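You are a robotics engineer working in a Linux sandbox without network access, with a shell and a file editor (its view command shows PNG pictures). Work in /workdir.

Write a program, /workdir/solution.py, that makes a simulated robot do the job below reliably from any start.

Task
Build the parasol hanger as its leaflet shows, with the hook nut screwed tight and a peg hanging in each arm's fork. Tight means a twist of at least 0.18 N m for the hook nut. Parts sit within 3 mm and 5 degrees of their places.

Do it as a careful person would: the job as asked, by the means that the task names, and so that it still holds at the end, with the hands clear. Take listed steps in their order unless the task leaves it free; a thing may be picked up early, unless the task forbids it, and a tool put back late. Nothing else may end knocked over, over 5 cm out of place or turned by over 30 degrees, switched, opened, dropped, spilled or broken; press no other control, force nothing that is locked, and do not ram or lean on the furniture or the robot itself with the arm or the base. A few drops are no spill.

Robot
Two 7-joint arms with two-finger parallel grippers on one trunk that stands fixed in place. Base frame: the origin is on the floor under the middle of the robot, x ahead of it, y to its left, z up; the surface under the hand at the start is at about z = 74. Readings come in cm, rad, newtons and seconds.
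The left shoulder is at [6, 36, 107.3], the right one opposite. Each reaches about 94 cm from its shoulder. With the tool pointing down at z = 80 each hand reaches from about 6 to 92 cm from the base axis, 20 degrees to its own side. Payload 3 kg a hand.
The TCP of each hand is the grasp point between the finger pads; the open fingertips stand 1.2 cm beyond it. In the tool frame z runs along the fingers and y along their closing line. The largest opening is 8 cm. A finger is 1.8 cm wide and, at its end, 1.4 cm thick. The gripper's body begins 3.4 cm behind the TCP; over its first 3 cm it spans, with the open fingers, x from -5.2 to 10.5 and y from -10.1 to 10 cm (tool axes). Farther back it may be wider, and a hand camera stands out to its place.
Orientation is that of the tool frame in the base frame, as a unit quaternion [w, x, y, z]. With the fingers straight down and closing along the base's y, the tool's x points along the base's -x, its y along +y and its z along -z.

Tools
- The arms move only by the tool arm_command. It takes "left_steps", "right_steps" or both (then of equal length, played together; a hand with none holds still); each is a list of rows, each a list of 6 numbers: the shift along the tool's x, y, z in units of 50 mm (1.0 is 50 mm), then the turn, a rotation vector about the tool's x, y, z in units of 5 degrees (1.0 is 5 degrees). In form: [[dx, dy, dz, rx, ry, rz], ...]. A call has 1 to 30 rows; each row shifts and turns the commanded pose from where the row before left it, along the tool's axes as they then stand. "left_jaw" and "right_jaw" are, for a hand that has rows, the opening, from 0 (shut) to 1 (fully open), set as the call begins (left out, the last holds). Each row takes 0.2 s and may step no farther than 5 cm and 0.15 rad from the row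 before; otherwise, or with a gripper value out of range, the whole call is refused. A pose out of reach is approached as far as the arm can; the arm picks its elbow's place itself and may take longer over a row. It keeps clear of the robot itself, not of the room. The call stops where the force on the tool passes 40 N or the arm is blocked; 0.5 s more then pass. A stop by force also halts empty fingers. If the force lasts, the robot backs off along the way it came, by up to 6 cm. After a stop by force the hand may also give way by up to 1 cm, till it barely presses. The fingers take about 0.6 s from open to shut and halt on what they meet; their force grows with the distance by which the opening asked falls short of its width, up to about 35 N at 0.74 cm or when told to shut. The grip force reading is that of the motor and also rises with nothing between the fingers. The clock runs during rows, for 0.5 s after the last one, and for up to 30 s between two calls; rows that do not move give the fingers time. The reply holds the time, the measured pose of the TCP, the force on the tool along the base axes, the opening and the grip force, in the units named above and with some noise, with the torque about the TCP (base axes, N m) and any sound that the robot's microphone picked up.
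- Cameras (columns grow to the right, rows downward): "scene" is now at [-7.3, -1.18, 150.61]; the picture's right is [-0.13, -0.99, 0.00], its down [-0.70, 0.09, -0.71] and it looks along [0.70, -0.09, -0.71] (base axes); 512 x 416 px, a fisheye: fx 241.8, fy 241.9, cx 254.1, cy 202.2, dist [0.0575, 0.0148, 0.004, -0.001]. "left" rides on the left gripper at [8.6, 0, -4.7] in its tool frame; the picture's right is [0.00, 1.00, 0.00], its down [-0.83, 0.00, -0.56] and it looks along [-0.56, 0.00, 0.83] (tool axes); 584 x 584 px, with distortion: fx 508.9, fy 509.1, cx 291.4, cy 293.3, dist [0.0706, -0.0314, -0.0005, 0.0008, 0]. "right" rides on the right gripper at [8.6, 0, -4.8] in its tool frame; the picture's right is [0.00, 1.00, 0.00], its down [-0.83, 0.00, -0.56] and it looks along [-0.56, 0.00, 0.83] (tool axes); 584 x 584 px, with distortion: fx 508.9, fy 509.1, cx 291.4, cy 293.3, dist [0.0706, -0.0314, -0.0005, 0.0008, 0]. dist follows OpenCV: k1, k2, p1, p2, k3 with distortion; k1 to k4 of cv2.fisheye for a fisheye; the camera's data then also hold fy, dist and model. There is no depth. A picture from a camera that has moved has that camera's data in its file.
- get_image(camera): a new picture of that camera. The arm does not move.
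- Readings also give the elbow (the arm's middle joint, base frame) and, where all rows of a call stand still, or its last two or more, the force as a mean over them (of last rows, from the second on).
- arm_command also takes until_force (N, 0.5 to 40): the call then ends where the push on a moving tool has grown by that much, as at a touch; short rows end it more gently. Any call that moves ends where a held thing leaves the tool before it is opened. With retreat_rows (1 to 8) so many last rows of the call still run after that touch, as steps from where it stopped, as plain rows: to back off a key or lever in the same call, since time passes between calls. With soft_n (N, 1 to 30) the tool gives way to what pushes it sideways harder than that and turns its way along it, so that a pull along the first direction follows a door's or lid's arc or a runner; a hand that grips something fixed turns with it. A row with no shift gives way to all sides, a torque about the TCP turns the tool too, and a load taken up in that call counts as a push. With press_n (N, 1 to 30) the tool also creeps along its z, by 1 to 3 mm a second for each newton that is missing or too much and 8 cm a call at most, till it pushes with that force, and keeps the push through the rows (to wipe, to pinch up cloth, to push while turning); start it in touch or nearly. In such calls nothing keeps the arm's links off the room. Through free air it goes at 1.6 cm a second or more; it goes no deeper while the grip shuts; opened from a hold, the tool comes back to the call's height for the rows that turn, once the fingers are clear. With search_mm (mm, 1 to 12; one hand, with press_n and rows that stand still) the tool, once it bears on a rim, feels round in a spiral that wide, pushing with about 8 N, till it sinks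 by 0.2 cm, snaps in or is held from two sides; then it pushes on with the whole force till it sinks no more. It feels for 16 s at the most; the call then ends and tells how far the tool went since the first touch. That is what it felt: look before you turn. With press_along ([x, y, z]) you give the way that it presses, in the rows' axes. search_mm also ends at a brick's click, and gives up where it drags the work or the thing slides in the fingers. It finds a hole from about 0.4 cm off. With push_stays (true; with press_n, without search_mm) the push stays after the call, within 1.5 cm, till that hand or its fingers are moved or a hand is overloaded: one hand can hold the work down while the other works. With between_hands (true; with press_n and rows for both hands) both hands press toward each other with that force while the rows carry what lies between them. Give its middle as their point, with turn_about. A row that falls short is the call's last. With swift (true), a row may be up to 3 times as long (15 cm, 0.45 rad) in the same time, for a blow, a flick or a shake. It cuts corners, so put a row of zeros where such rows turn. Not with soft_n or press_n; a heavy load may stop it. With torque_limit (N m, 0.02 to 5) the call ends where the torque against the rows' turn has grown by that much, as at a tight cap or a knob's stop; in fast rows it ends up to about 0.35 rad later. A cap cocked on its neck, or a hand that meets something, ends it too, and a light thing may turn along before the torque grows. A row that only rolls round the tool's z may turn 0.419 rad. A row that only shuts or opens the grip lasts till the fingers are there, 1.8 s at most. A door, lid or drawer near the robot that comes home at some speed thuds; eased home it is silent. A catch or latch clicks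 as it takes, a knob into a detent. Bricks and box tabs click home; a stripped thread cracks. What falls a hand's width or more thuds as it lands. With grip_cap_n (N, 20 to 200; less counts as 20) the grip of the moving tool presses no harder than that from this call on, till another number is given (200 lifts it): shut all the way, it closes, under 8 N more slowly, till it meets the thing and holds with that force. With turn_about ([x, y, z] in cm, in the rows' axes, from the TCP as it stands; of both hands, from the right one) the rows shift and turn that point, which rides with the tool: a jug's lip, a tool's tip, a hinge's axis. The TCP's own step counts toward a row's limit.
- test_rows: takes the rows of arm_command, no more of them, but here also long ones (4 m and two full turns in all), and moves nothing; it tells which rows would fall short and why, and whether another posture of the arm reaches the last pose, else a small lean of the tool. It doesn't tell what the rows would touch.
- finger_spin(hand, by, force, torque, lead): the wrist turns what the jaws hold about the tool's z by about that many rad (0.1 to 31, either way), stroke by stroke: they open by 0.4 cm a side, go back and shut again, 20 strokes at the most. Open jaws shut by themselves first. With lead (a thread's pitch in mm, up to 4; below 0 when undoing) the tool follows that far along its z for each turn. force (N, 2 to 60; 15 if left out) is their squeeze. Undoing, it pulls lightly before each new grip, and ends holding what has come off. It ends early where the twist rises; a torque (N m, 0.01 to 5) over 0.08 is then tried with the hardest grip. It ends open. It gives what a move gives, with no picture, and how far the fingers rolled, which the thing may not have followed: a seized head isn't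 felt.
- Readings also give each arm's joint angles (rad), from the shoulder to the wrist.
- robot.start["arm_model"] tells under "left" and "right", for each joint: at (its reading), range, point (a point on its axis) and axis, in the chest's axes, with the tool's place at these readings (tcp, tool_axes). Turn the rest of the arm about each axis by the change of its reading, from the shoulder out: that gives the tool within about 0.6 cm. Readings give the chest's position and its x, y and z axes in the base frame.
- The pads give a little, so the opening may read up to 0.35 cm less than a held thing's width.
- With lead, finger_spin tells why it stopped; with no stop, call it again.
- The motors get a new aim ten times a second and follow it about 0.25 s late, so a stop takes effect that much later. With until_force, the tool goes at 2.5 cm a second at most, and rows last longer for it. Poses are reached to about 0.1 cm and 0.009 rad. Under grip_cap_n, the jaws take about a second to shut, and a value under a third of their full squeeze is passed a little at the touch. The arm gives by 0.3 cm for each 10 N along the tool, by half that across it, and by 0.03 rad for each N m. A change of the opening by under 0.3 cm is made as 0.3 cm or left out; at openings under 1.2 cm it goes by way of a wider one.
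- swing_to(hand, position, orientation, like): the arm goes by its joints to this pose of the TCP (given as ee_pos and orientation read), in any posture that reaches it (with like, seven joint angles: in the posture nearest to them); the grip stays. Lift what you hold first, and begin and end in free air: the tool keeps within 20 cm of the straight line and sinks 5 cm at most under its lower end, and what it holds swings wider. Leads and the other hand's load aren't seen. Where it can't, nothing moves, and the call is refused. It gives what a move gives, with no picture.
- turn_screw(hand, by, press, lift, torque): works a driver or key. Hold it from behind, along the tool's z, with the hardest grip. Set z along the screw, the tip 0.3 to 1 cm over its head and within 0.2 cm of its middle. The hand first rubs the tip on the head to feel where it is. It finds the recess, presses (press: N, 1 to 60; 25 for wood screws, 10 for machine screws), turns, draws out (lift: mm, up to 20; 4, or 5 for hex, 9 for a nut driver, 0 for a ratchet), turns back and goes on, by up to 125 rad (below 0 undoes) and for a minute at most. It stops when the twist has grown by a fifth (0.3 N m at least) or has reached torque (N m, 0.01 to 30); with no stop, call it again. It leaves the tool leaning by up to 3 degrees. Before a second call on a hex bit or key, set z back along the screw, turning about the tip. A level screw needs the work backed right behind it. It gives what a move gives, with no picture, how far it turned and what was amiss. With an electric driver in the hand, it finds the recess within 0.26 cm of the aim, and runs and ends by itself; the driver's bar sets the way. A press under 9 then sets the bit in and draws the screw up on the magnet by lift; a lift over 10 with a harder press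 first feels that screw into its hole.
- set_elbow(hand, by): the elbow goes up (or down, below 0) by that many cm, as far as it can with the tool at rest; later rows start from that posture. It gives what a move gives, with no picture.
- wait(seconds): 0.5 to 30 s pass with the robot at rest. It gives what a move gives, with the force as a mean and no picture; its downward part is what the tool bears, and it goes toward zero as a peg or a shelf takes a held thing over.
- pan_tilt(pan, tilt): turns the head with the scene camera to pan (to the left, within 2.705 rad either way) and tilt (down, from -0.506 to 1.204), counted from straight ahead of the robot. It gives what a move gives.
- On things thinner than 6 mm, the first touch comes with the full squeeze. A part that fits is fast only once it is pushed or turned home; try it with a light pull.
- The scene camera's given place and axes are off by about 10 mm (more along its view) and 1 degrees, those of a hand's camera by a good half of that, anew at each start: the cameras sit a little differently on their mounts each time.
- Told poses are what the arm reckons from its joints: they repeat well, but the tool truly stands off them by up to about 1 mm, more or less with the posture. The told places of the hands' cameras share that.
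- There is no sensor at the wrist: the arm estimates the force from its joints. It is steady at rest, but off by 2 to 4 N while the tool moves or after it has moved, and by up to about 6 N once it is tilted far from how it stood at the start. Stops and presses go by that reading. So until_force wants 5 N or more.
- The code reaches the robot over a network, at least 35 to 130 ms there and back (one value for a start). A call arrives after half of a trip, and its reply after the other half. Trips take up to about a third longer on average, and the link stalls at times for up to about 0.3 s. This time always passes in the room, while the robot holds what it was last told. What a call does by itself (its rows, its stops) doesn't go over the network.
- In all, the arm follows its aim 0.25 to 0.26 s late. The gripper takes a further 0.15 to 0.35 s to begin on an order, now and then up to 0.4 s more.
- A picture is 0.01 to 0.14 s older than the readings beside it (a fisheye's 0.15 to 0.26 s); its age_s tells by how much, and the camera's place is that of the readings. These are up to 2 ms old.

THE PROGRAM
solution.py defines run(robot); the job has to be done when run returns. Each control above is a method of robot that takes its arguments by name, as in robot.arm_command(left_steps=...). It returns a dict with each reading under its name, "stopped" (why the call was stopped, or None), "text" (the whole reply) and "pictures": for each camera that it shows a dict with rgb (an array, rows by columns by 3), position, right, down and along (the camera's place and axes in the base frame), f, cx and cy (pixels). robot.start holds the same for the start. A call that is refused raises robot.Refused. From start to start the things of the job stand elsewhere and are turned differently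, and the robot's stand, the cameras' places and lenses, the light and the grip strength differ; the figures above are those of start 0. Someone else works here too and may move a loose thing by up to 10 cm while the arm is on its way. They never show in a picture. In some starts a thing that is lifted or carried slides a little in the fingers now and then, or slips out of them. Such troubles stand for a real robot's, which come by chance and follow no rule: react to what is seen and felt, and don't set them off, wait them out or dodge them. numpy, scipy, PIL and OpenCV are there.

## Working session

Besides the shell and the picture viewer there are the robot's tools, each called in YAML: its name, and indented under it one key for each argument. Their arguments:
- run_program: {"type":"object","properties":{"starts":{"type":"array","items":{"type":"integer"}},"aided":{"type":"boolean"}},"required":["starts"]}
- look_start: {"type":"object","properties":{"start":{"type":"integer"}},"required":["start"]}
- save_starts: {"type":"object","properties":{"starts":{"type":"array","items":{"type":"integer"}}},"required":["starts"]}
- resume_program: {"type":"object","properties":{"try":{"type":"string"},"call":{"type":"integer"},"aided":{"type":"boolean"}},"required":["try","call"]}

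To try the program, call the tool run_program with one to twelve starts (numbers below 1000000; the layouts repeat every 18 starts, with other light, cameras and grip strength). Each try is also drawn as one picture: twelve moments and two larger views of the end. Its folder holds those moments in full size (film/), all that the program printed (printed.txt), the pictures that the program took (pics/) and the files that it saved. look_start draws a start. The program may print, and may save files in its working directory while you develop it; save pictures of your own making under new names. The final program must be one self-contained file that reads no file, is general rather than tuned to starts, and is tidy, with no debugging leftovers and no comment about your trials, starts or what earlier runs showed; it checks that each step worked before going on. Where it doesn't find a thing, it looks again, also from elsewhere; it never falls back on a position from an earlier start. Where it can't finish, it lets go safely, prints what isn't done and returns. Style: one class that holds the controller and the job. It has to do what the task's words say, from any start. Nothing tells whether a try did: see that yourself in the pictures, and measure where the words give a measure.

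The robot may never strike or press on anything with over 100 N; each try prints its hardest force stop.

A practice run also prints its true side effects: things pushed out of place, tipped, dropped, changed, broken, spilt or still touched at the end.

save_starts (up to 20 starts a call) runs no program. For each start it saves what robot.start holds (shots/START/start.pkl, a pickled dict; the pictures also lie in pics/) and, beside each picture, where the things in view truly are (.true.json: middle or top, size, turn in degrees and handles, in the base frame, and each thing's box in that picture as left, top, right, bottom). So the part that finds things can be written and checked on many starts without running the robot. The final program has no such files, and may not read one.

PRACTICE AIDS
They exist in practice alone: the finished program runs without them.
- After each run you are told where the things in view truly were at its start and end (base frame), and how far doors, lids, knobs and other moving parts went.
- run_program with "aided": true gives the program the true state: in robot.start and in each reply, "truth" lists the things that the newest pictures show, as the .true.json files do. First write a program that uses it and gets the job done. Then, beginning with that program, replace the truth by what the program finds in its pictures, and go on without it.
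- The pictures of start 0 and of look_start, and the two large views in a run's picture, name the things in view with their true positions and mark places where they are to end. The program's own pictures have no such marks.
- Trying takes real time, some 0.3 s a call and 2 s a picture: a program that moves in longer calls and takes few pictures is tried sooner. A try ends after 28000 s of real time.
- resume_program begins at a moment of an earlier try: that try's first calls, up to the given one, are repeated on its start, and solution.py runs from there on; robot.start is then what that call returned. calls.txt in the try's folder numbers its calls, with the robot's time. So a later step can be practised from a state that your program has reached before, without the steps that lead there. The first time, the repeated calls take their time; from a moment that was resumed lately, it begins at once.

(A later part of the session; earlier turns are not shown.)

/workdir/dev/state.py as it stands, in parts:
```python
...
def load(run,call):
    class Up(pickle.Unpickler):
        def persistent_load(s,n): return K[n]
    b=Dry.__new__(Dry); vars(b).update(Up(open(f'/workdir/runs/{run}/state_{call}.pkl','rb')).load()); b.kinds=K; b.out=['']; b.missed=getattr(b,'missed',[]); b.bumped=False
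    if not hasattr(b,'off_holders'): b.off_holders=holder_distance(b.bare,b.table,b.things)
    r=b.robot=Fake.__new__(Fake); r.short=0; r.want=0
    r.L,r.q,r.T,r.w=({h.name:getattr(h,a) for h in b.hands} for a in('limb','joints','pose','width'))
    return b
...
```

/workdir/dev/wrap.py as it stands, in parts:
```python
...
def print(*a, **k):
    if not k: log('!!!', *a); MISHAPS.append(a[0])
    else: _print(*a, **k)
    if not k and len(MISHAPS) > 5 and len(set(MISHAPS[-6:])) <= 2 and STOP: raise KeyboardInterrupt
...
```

```bash
cd /workdir; cmp solution.py runs/042_start232/solution.py && echo same_as_tried; cat > /tmp/m.py <<'E'
import numpy as np
D={230:((61.0,-4.0,-90),[(61.1,4.6,89),(55.0,2.1,135),(52.5,-3.9,179),(55.0,-10.1,-135),(67.1,2.1,45),(67.1,-10.1,-45),(61.1,-12.6,-90)],[(71.3,-14.1,136),(71.3,6.2,-135),(50.9,-14.1,-135),(51.0,6.2,135),(61.1,-18.3,-89),(75.3,-3.9,180),(61.2,10.4,90)]),
231:((61.0,6.0,-179),[(54.8,11.9,136),(67.2,0.0,-44),(60.8,14.6,92),(61.1,-2.6,-90),(69.6,6.0,-1),(66.9,12.3,47),(55.1,-0.2,-134)],[(46.7,5.8,1),(75.3,5.9,-180),(50.8,15.7,136),(51.2,-4.2,-134),(71.1,-3.9,136),(61.0,-8.1,-90)]),
232:((66.0,6.0,-1),[(72.2,0.0,-44),(59.8,11.9,137),(60.1,-0.2,-133),(74.6,6.0,1),(65.8,14.5,92),(72.1,12.1,46),(57.4,5.9,-179)],[(51.7,5.7,1),(76.1,16.1,-135),(66.2,-8.3,-89),(56.3,-4.3,-134),(76.3,-4.0,136),(80.3,6.1,-179)]),
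233:((66.0,-4.0,88),[(59.7,-9.8,-138),(57.5,-3.6,177),(72.3,1.8,43),(65.6,-12.5,-93),(71.9,-10.3,-47),(60.2,2.4,132),(66.4,4.6,87)],[(80.1,-4.6,177),(65.3,-18.1,-92),(55.6,-13.5,-138),(56.5,6.5,133),(75.7,-14.3,-47),(66.7,10.4,88)]),
234:((66.0,-4.0,88),[(65.7,-12.6,-93),(74.6,-4.3,-2),(57.4,-3.7,178),(59.7,-9.9,-137),(72.2,1.9,43),(66.3,4.6,88),(71.9,-10.3,-47)],[(56.2,6.4,133),(75.7,-14.3,133),(66.5,10.3,-92),(51.8,-3.4,178),(80.2,-4.4,178),(65.4,-18.2,-92)]),
235:((66.0,11.0,90),[(66.2,19.6,89),(57.5,11.1,179),(72.0,4.8,-46),(59.9,5.0,-136),(74.6,10.8,-2),(60.0,17.1,135),(65.9,2.4,-92)],[(51.8,11.1,-177),(66.3,25.3,89),(76.3,20.8,45),(55.9,21.1,-45),(55.8,1.1,-136),(75.9,0.7,135)]),
236:((61.0,1.0,87),[(60.7,-7.6,-92),(54.7,-4.8,-138),(55.3,7.4,132),(67.4,6.8,42),(61.6,9.5,86),(69.6,0.7,-2),(52.5,1.5,177)],[(70.7,-9.5,132),(51.6,11.7,-49),(46.9,1.8,177),(60.4,-13.1,-93),(75.3,0.5,177),(71.6,10.6,-139)]),
237:((71.0,-4.0,-1),[(62.5,-3.7,178),(65.1,2.2,133),(76.9,-10.2,-46),(79.6,-4.1,-1),(70.9,-12.6,-90),(71.3,4.6,88),(64.8,-9.9,-137)],[(80.7,-14.3,134),(60.6,-13.7,-137),(71.5,10.3,88),(61.3,6.4,133),(85.3,-4.2,178),(81.4,5.8,-137),(70.9,-18.2,-92)]),
238:((71.0,-14.0,178),[(65.1,-7.7,133),(76.9,-20.3,-46),(77.3,-8.2,43),(71.4,-5.4,88),(64.7,-19.8,-137),(79.6,-14.3,-2),(62.5,-13.7,178)],[(80.8,-24.3,-47),(81.5,-4.2,-137),(61.3,-3.6,-47),(60.7,-23.6,42),(70.6,-28.1,-92),(85.3,-14.4,-2)]),
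239:((61.0,-4.0,88),[(55.1,2.2,133),(69.6,-4.2,-1),(54.8,-9.9,-137),(61.3,4.6,88),(52.4,-3.7,178),(67.3,1.9,43),(67.0,-10.2,-45)],[(70.9,-14.1,-47),(61.5,10.3,88),(46.7,-3.5,178),(51.2,6.4,134),(60.8,-18.2,-91),(75.3,-4.4,-2)])}
w=lambda a,p:(a+p/2)%p-p/2
for s,((x,y,h),arms,pegs) in D.items():
    da=[w(t-h,45) for *_,t in arms]
    dm=[10*np.hypot(ax-x-8.58*np.cos(np.radians(t-d)),ay-y-8.58*np.sin(np.radians(t-d))) for (ax,ay,t),d in zip(arms,da)]
    dp=[w(t-np.degrees(np.arctan2(py-y,px-x)),180) for px,py,t in pegs]; dr=[10*(np.hypot(px-x,py-y)-14.22) for px,py,t in pegs]
    print(s,'arm turn vs hub',da,'middle mm',np.round(dm,1),'| peg turn max %.1f radial max %.1f mm'%(np.abs(dp).max(),np.abs(dr).max()))
E
python /tmp/m.py
python - <<'E'
import glob,os,cv2,numpy as np,json
ims=[]
for r in ['038_start230','038_start231']+[f'042_start{s}' for s in range(232,240)]:
    fs=sorted(glob.glob(f'/workdir/runs/{r}/pics/*.png'),key=lambda f:int(os.path.basename(f).split('_')[0]))
    im=cv2.resize(cv2.imread(fs[-2]),(400,400),interpolation=cv2.INTER_AREA); cv2.putText(im,r[-3:],(5,25),0,0.8,(0,0,0),2); ims.append(im)
cv2.imwrite('/workdir/v/end10.png',np.vstack([np.hstack(ims[:5]),np.hstack(ims[5:])]))
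E
```

```text
same_as_tried
230 arm turn vs hub [-1.0, 0.0, -1.0, 0.0, 0.0, 0.0, 0.0] middle mm [1.  0.7 1.3 0.7 0.5 0.5 1. ] | peg turn max 0.8 radial max 2.8 mm
231 arm turn vs hub [0.0, 0.0, 1.0, -1.0, -2.0, 1.0, 0.0] middle mm [0.7 0.5 0.5 0.5 1.5 1.4 0.7] | peg turn max 0.4 radial max 1.4 mm
232 arm turn vs hub [2.0, 3.0, 3.0, 2.0, 3.0, 2.0, 2.0] middle mm [3.  3.6 3.6 1.5 3.6 1.6 2.5] | peg turn max 0.7 radial max 1.4 mm
233 arm turn vs hub [-1.0, -1.0, 0.0, -1.0, 0.0, -1.0, -1.0] middle mm [0.6 1.3 0.6 1.3 0.5 1.4 1. ] | peg turn max 0.9 radial max 2.0 mm
234 arm turn vs hub [-1.0, 0.0, 0.0, 0.0, 0.0, 0.0, 0.0] middle mm [0.3 0.3 0.3 0.5 0.9 0.3 0.5] | peg turn max 0.4 radial max 0.9 mm
235 arm turn vs hub [-1.0, -1.0, -1.0, -1.0, -2.0, 0.0, -2.0] middle mm [2.  1.3 1.5 0.7 2.  0.7 1. ] | peg turn max 3.4 radial max 0.8 mm
236 arm turn vs hub [1.0, 0.0, 0.0, 0.0, -1.0, 1.0, 0.0] middle mm [1.5 1.  0.5 0.6 1.7 1.5 0.9] | peg turn max 1.2 radial max 1.1 mm
237 arm turn vs hub [-1.0, -1.0, 0.0, 0.0, 1.0, -1.0, -1.0] middle mm [1.7 0.7 0.7 0.5 0.5 1.5 0.7] | peg turn max 1.6 radial max 0.9 mm
238 arm turn vs hub [0.0, 1.0, 0.0, 0.0, 0.0, 0.0, 0.0] middle mm [0.5 0.5 0.6 1.  0.6 0.3 0.7] | peg turn max 1.0 radial max 1.4 mm
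239 arm turn vs hub [0.0, 1.0, 0.0, 0.0, 0.0, 0.0, 2.0] middle mm [0.9 1.  0.9 0.3 0.3 0.5 1.7] | peg turn max 1.4 radial max 0.9 mm
```

View /workdir/v/end10.png

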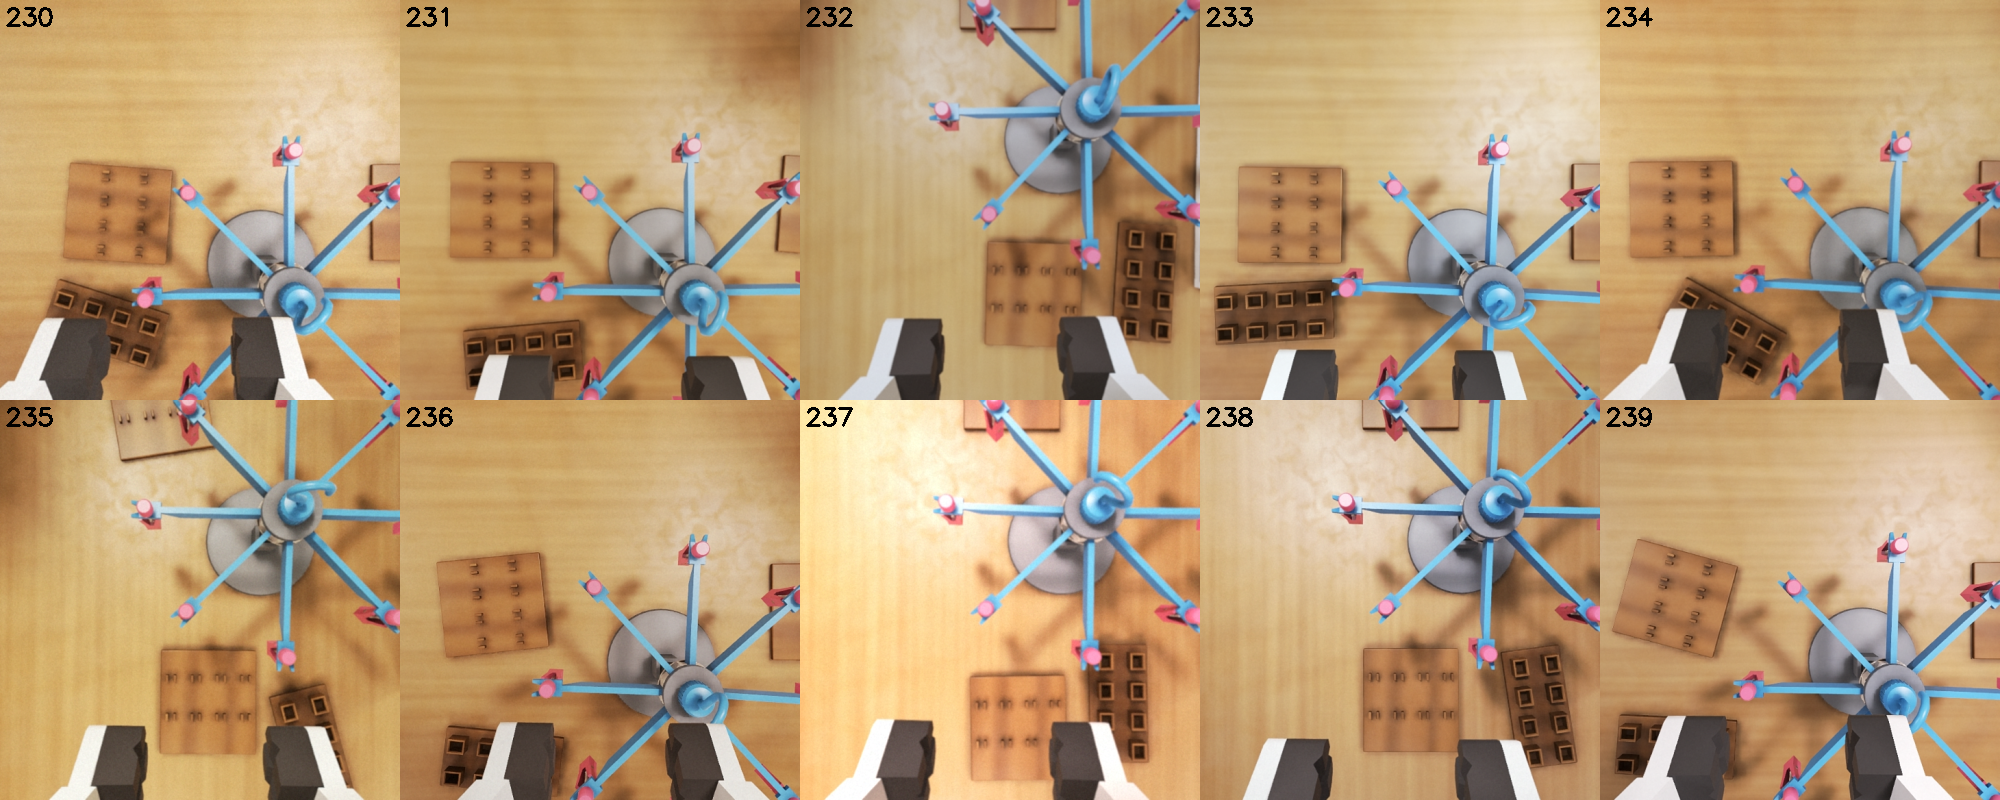

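```bash
cd /workdir; python - <<'E'
import glob,os,cv2,numpy as np,json
ims=[]
def files(r): return sorted(glob.glob(f'/workdir/runs/{r}/pics/*.png'),key=lambda f:int(os.path.basename(f).split('_')[0]))
for r in ['038_start230','038_start231']+[f'042_start{s}' for s in range(232,240)]:
    fs=[f for f in files(r) if 'left' in f and json.load(open(f[:-4]+'.json'))['position'][2]>124]
    im=cv2.resize(cv2.imread(fs[-1]),(400,400),interpolation=cv2.INTER_AREA); cv2.putText(im,r[-3:],(5,25),0,0.8,(0,0,0),2); ims.append(im)
cv2.imwrite('/workdir/v/end10b.png',np.vstack([np.hstack(ims[:5]),np.hstack(ims[5:])]))
# pictures just before each re-survey
ims=[]
for r in ('042_start232','042_start233','042_start236'):
    fs=files(r); top=[json.load(open(f[:-4]+'.json')) for f in fs]; sv=[j['position'][2]>124 and j['along'][2]<-0.99 for j in top]
    k=[i for i in range(25,len(fs)) if sv[i] and not sv[i-1]]
    print(r,[os.path.basename(fs[i]) for i in k])
    for i in k[:2]:
        for f in fs[i-2:i]:
            im=cv2.resize(cv2.imread(f),(330,330),interpolation=cv2.INTER_AREA); cv2.putText(im,r[-3:]+' '+os.path.basename(f)[:-4],(5,20),0,0.6,(0,0,0),2); ims.append(im)
while len(ims)%4: ims.append(np.zeros_like(ims[0]))
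cv2.imwrite('/workdir/v/nut.png',np.vstack([np.hstack(ims[i:i+4]) for i in range(0,len(ims),4)]))
E
```

```text
042_start232 ['309_left.png', '926_left.png', '1052_left.png', '1205_left.png']
042_start233 ['205_left.png', '939_left.png']
042_start236 ['188_left.png', '1110_left.png', '1144_left.png', '1178_left.png']
```

View /workdir/v/end10b.png

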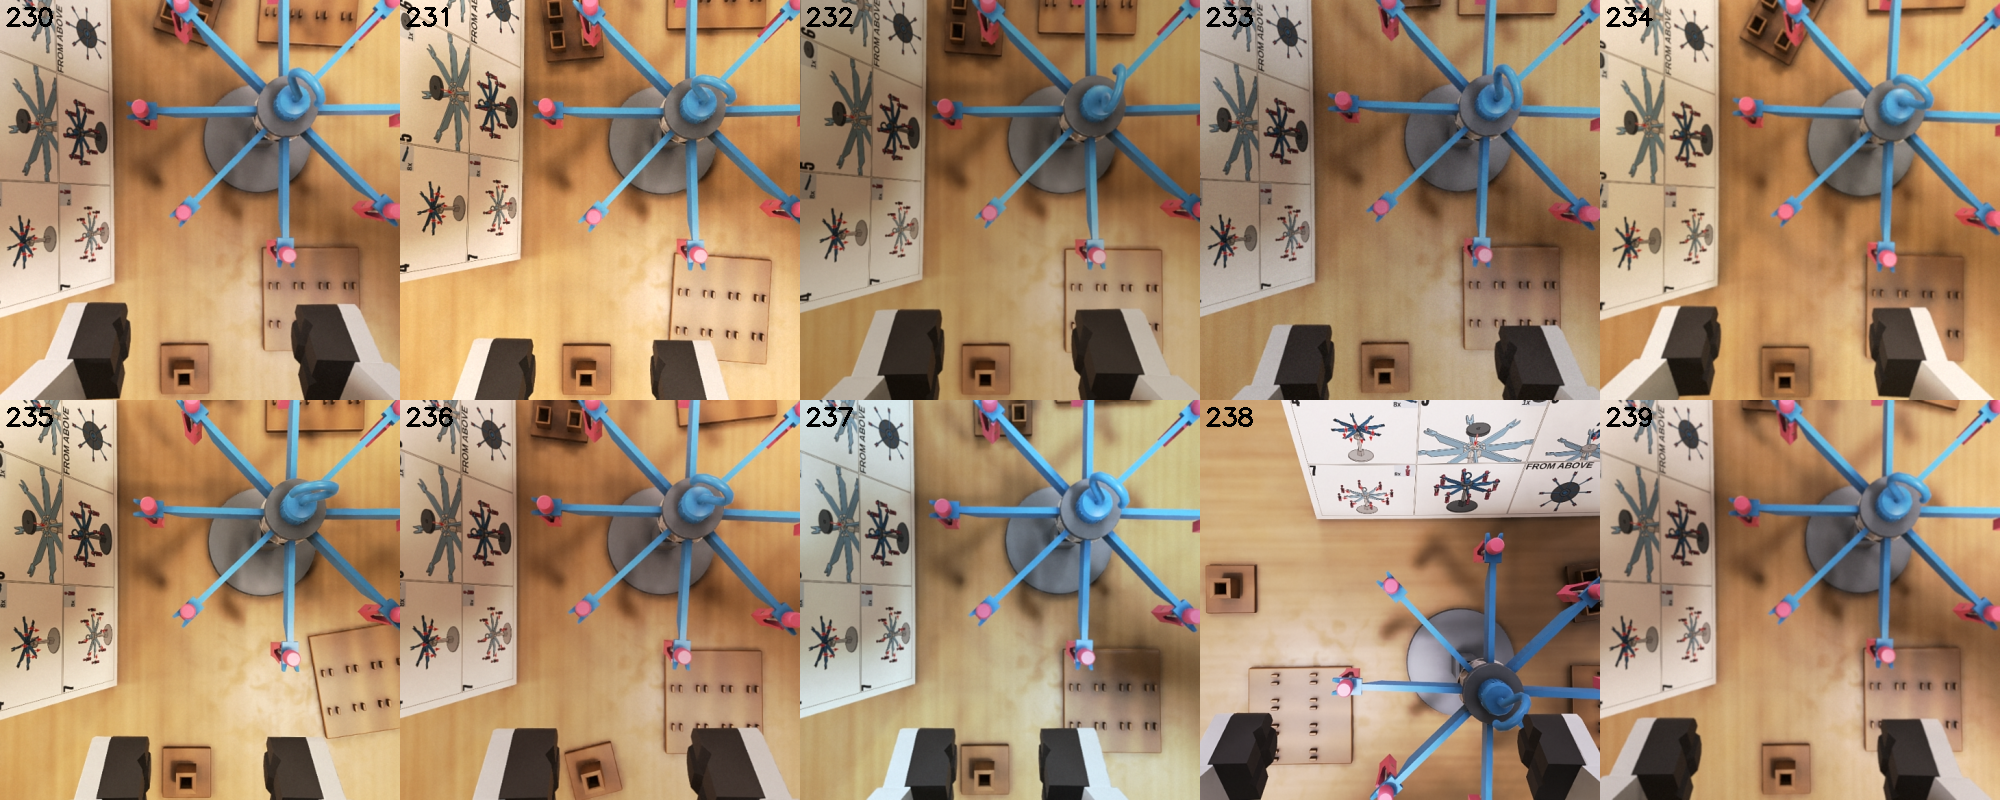

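View /workdir/v/nut.png

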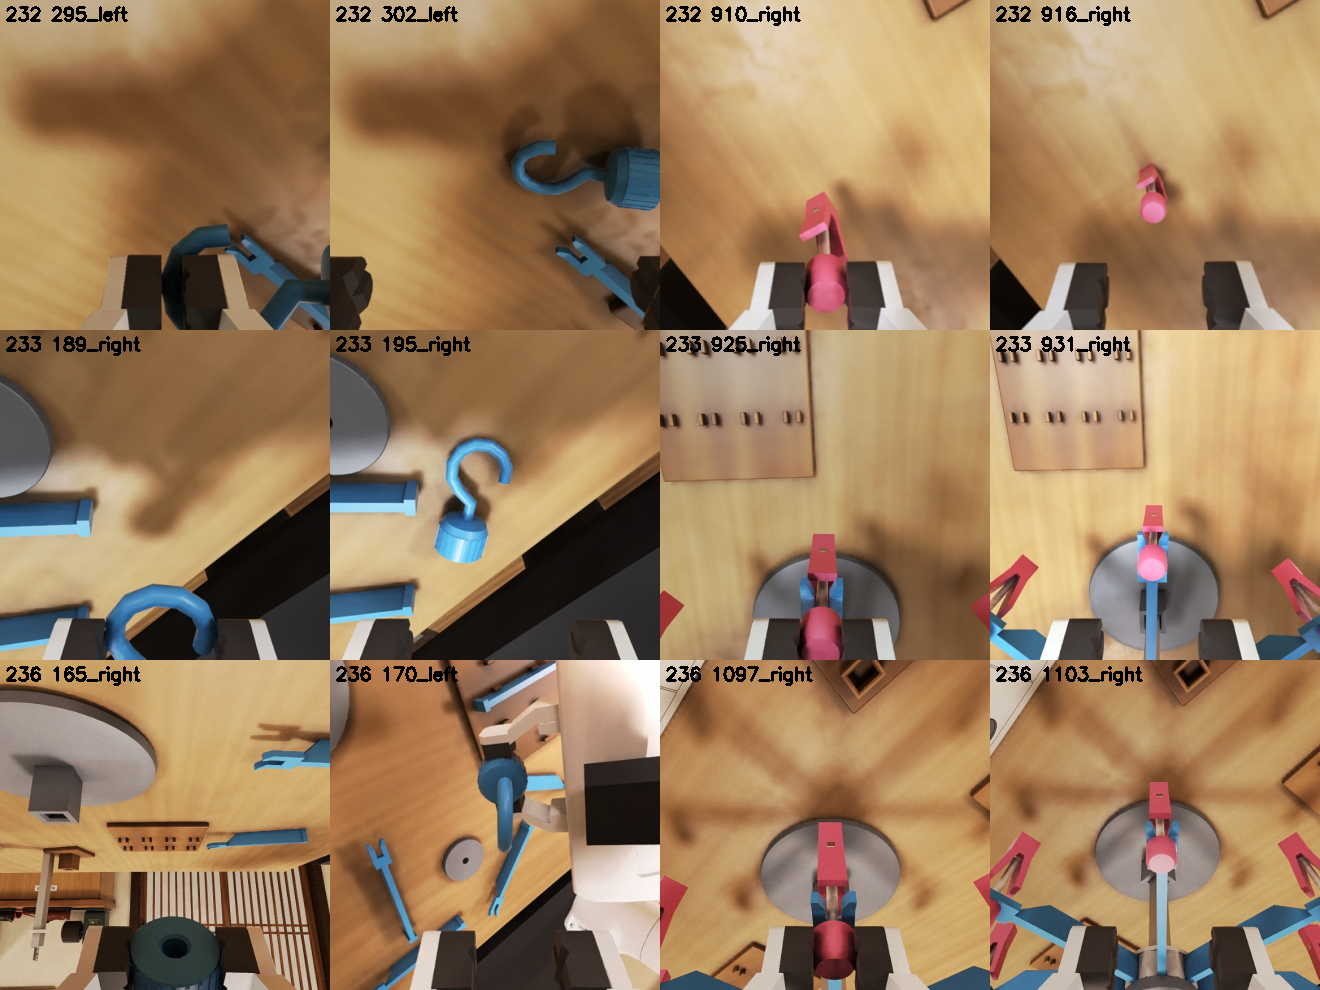

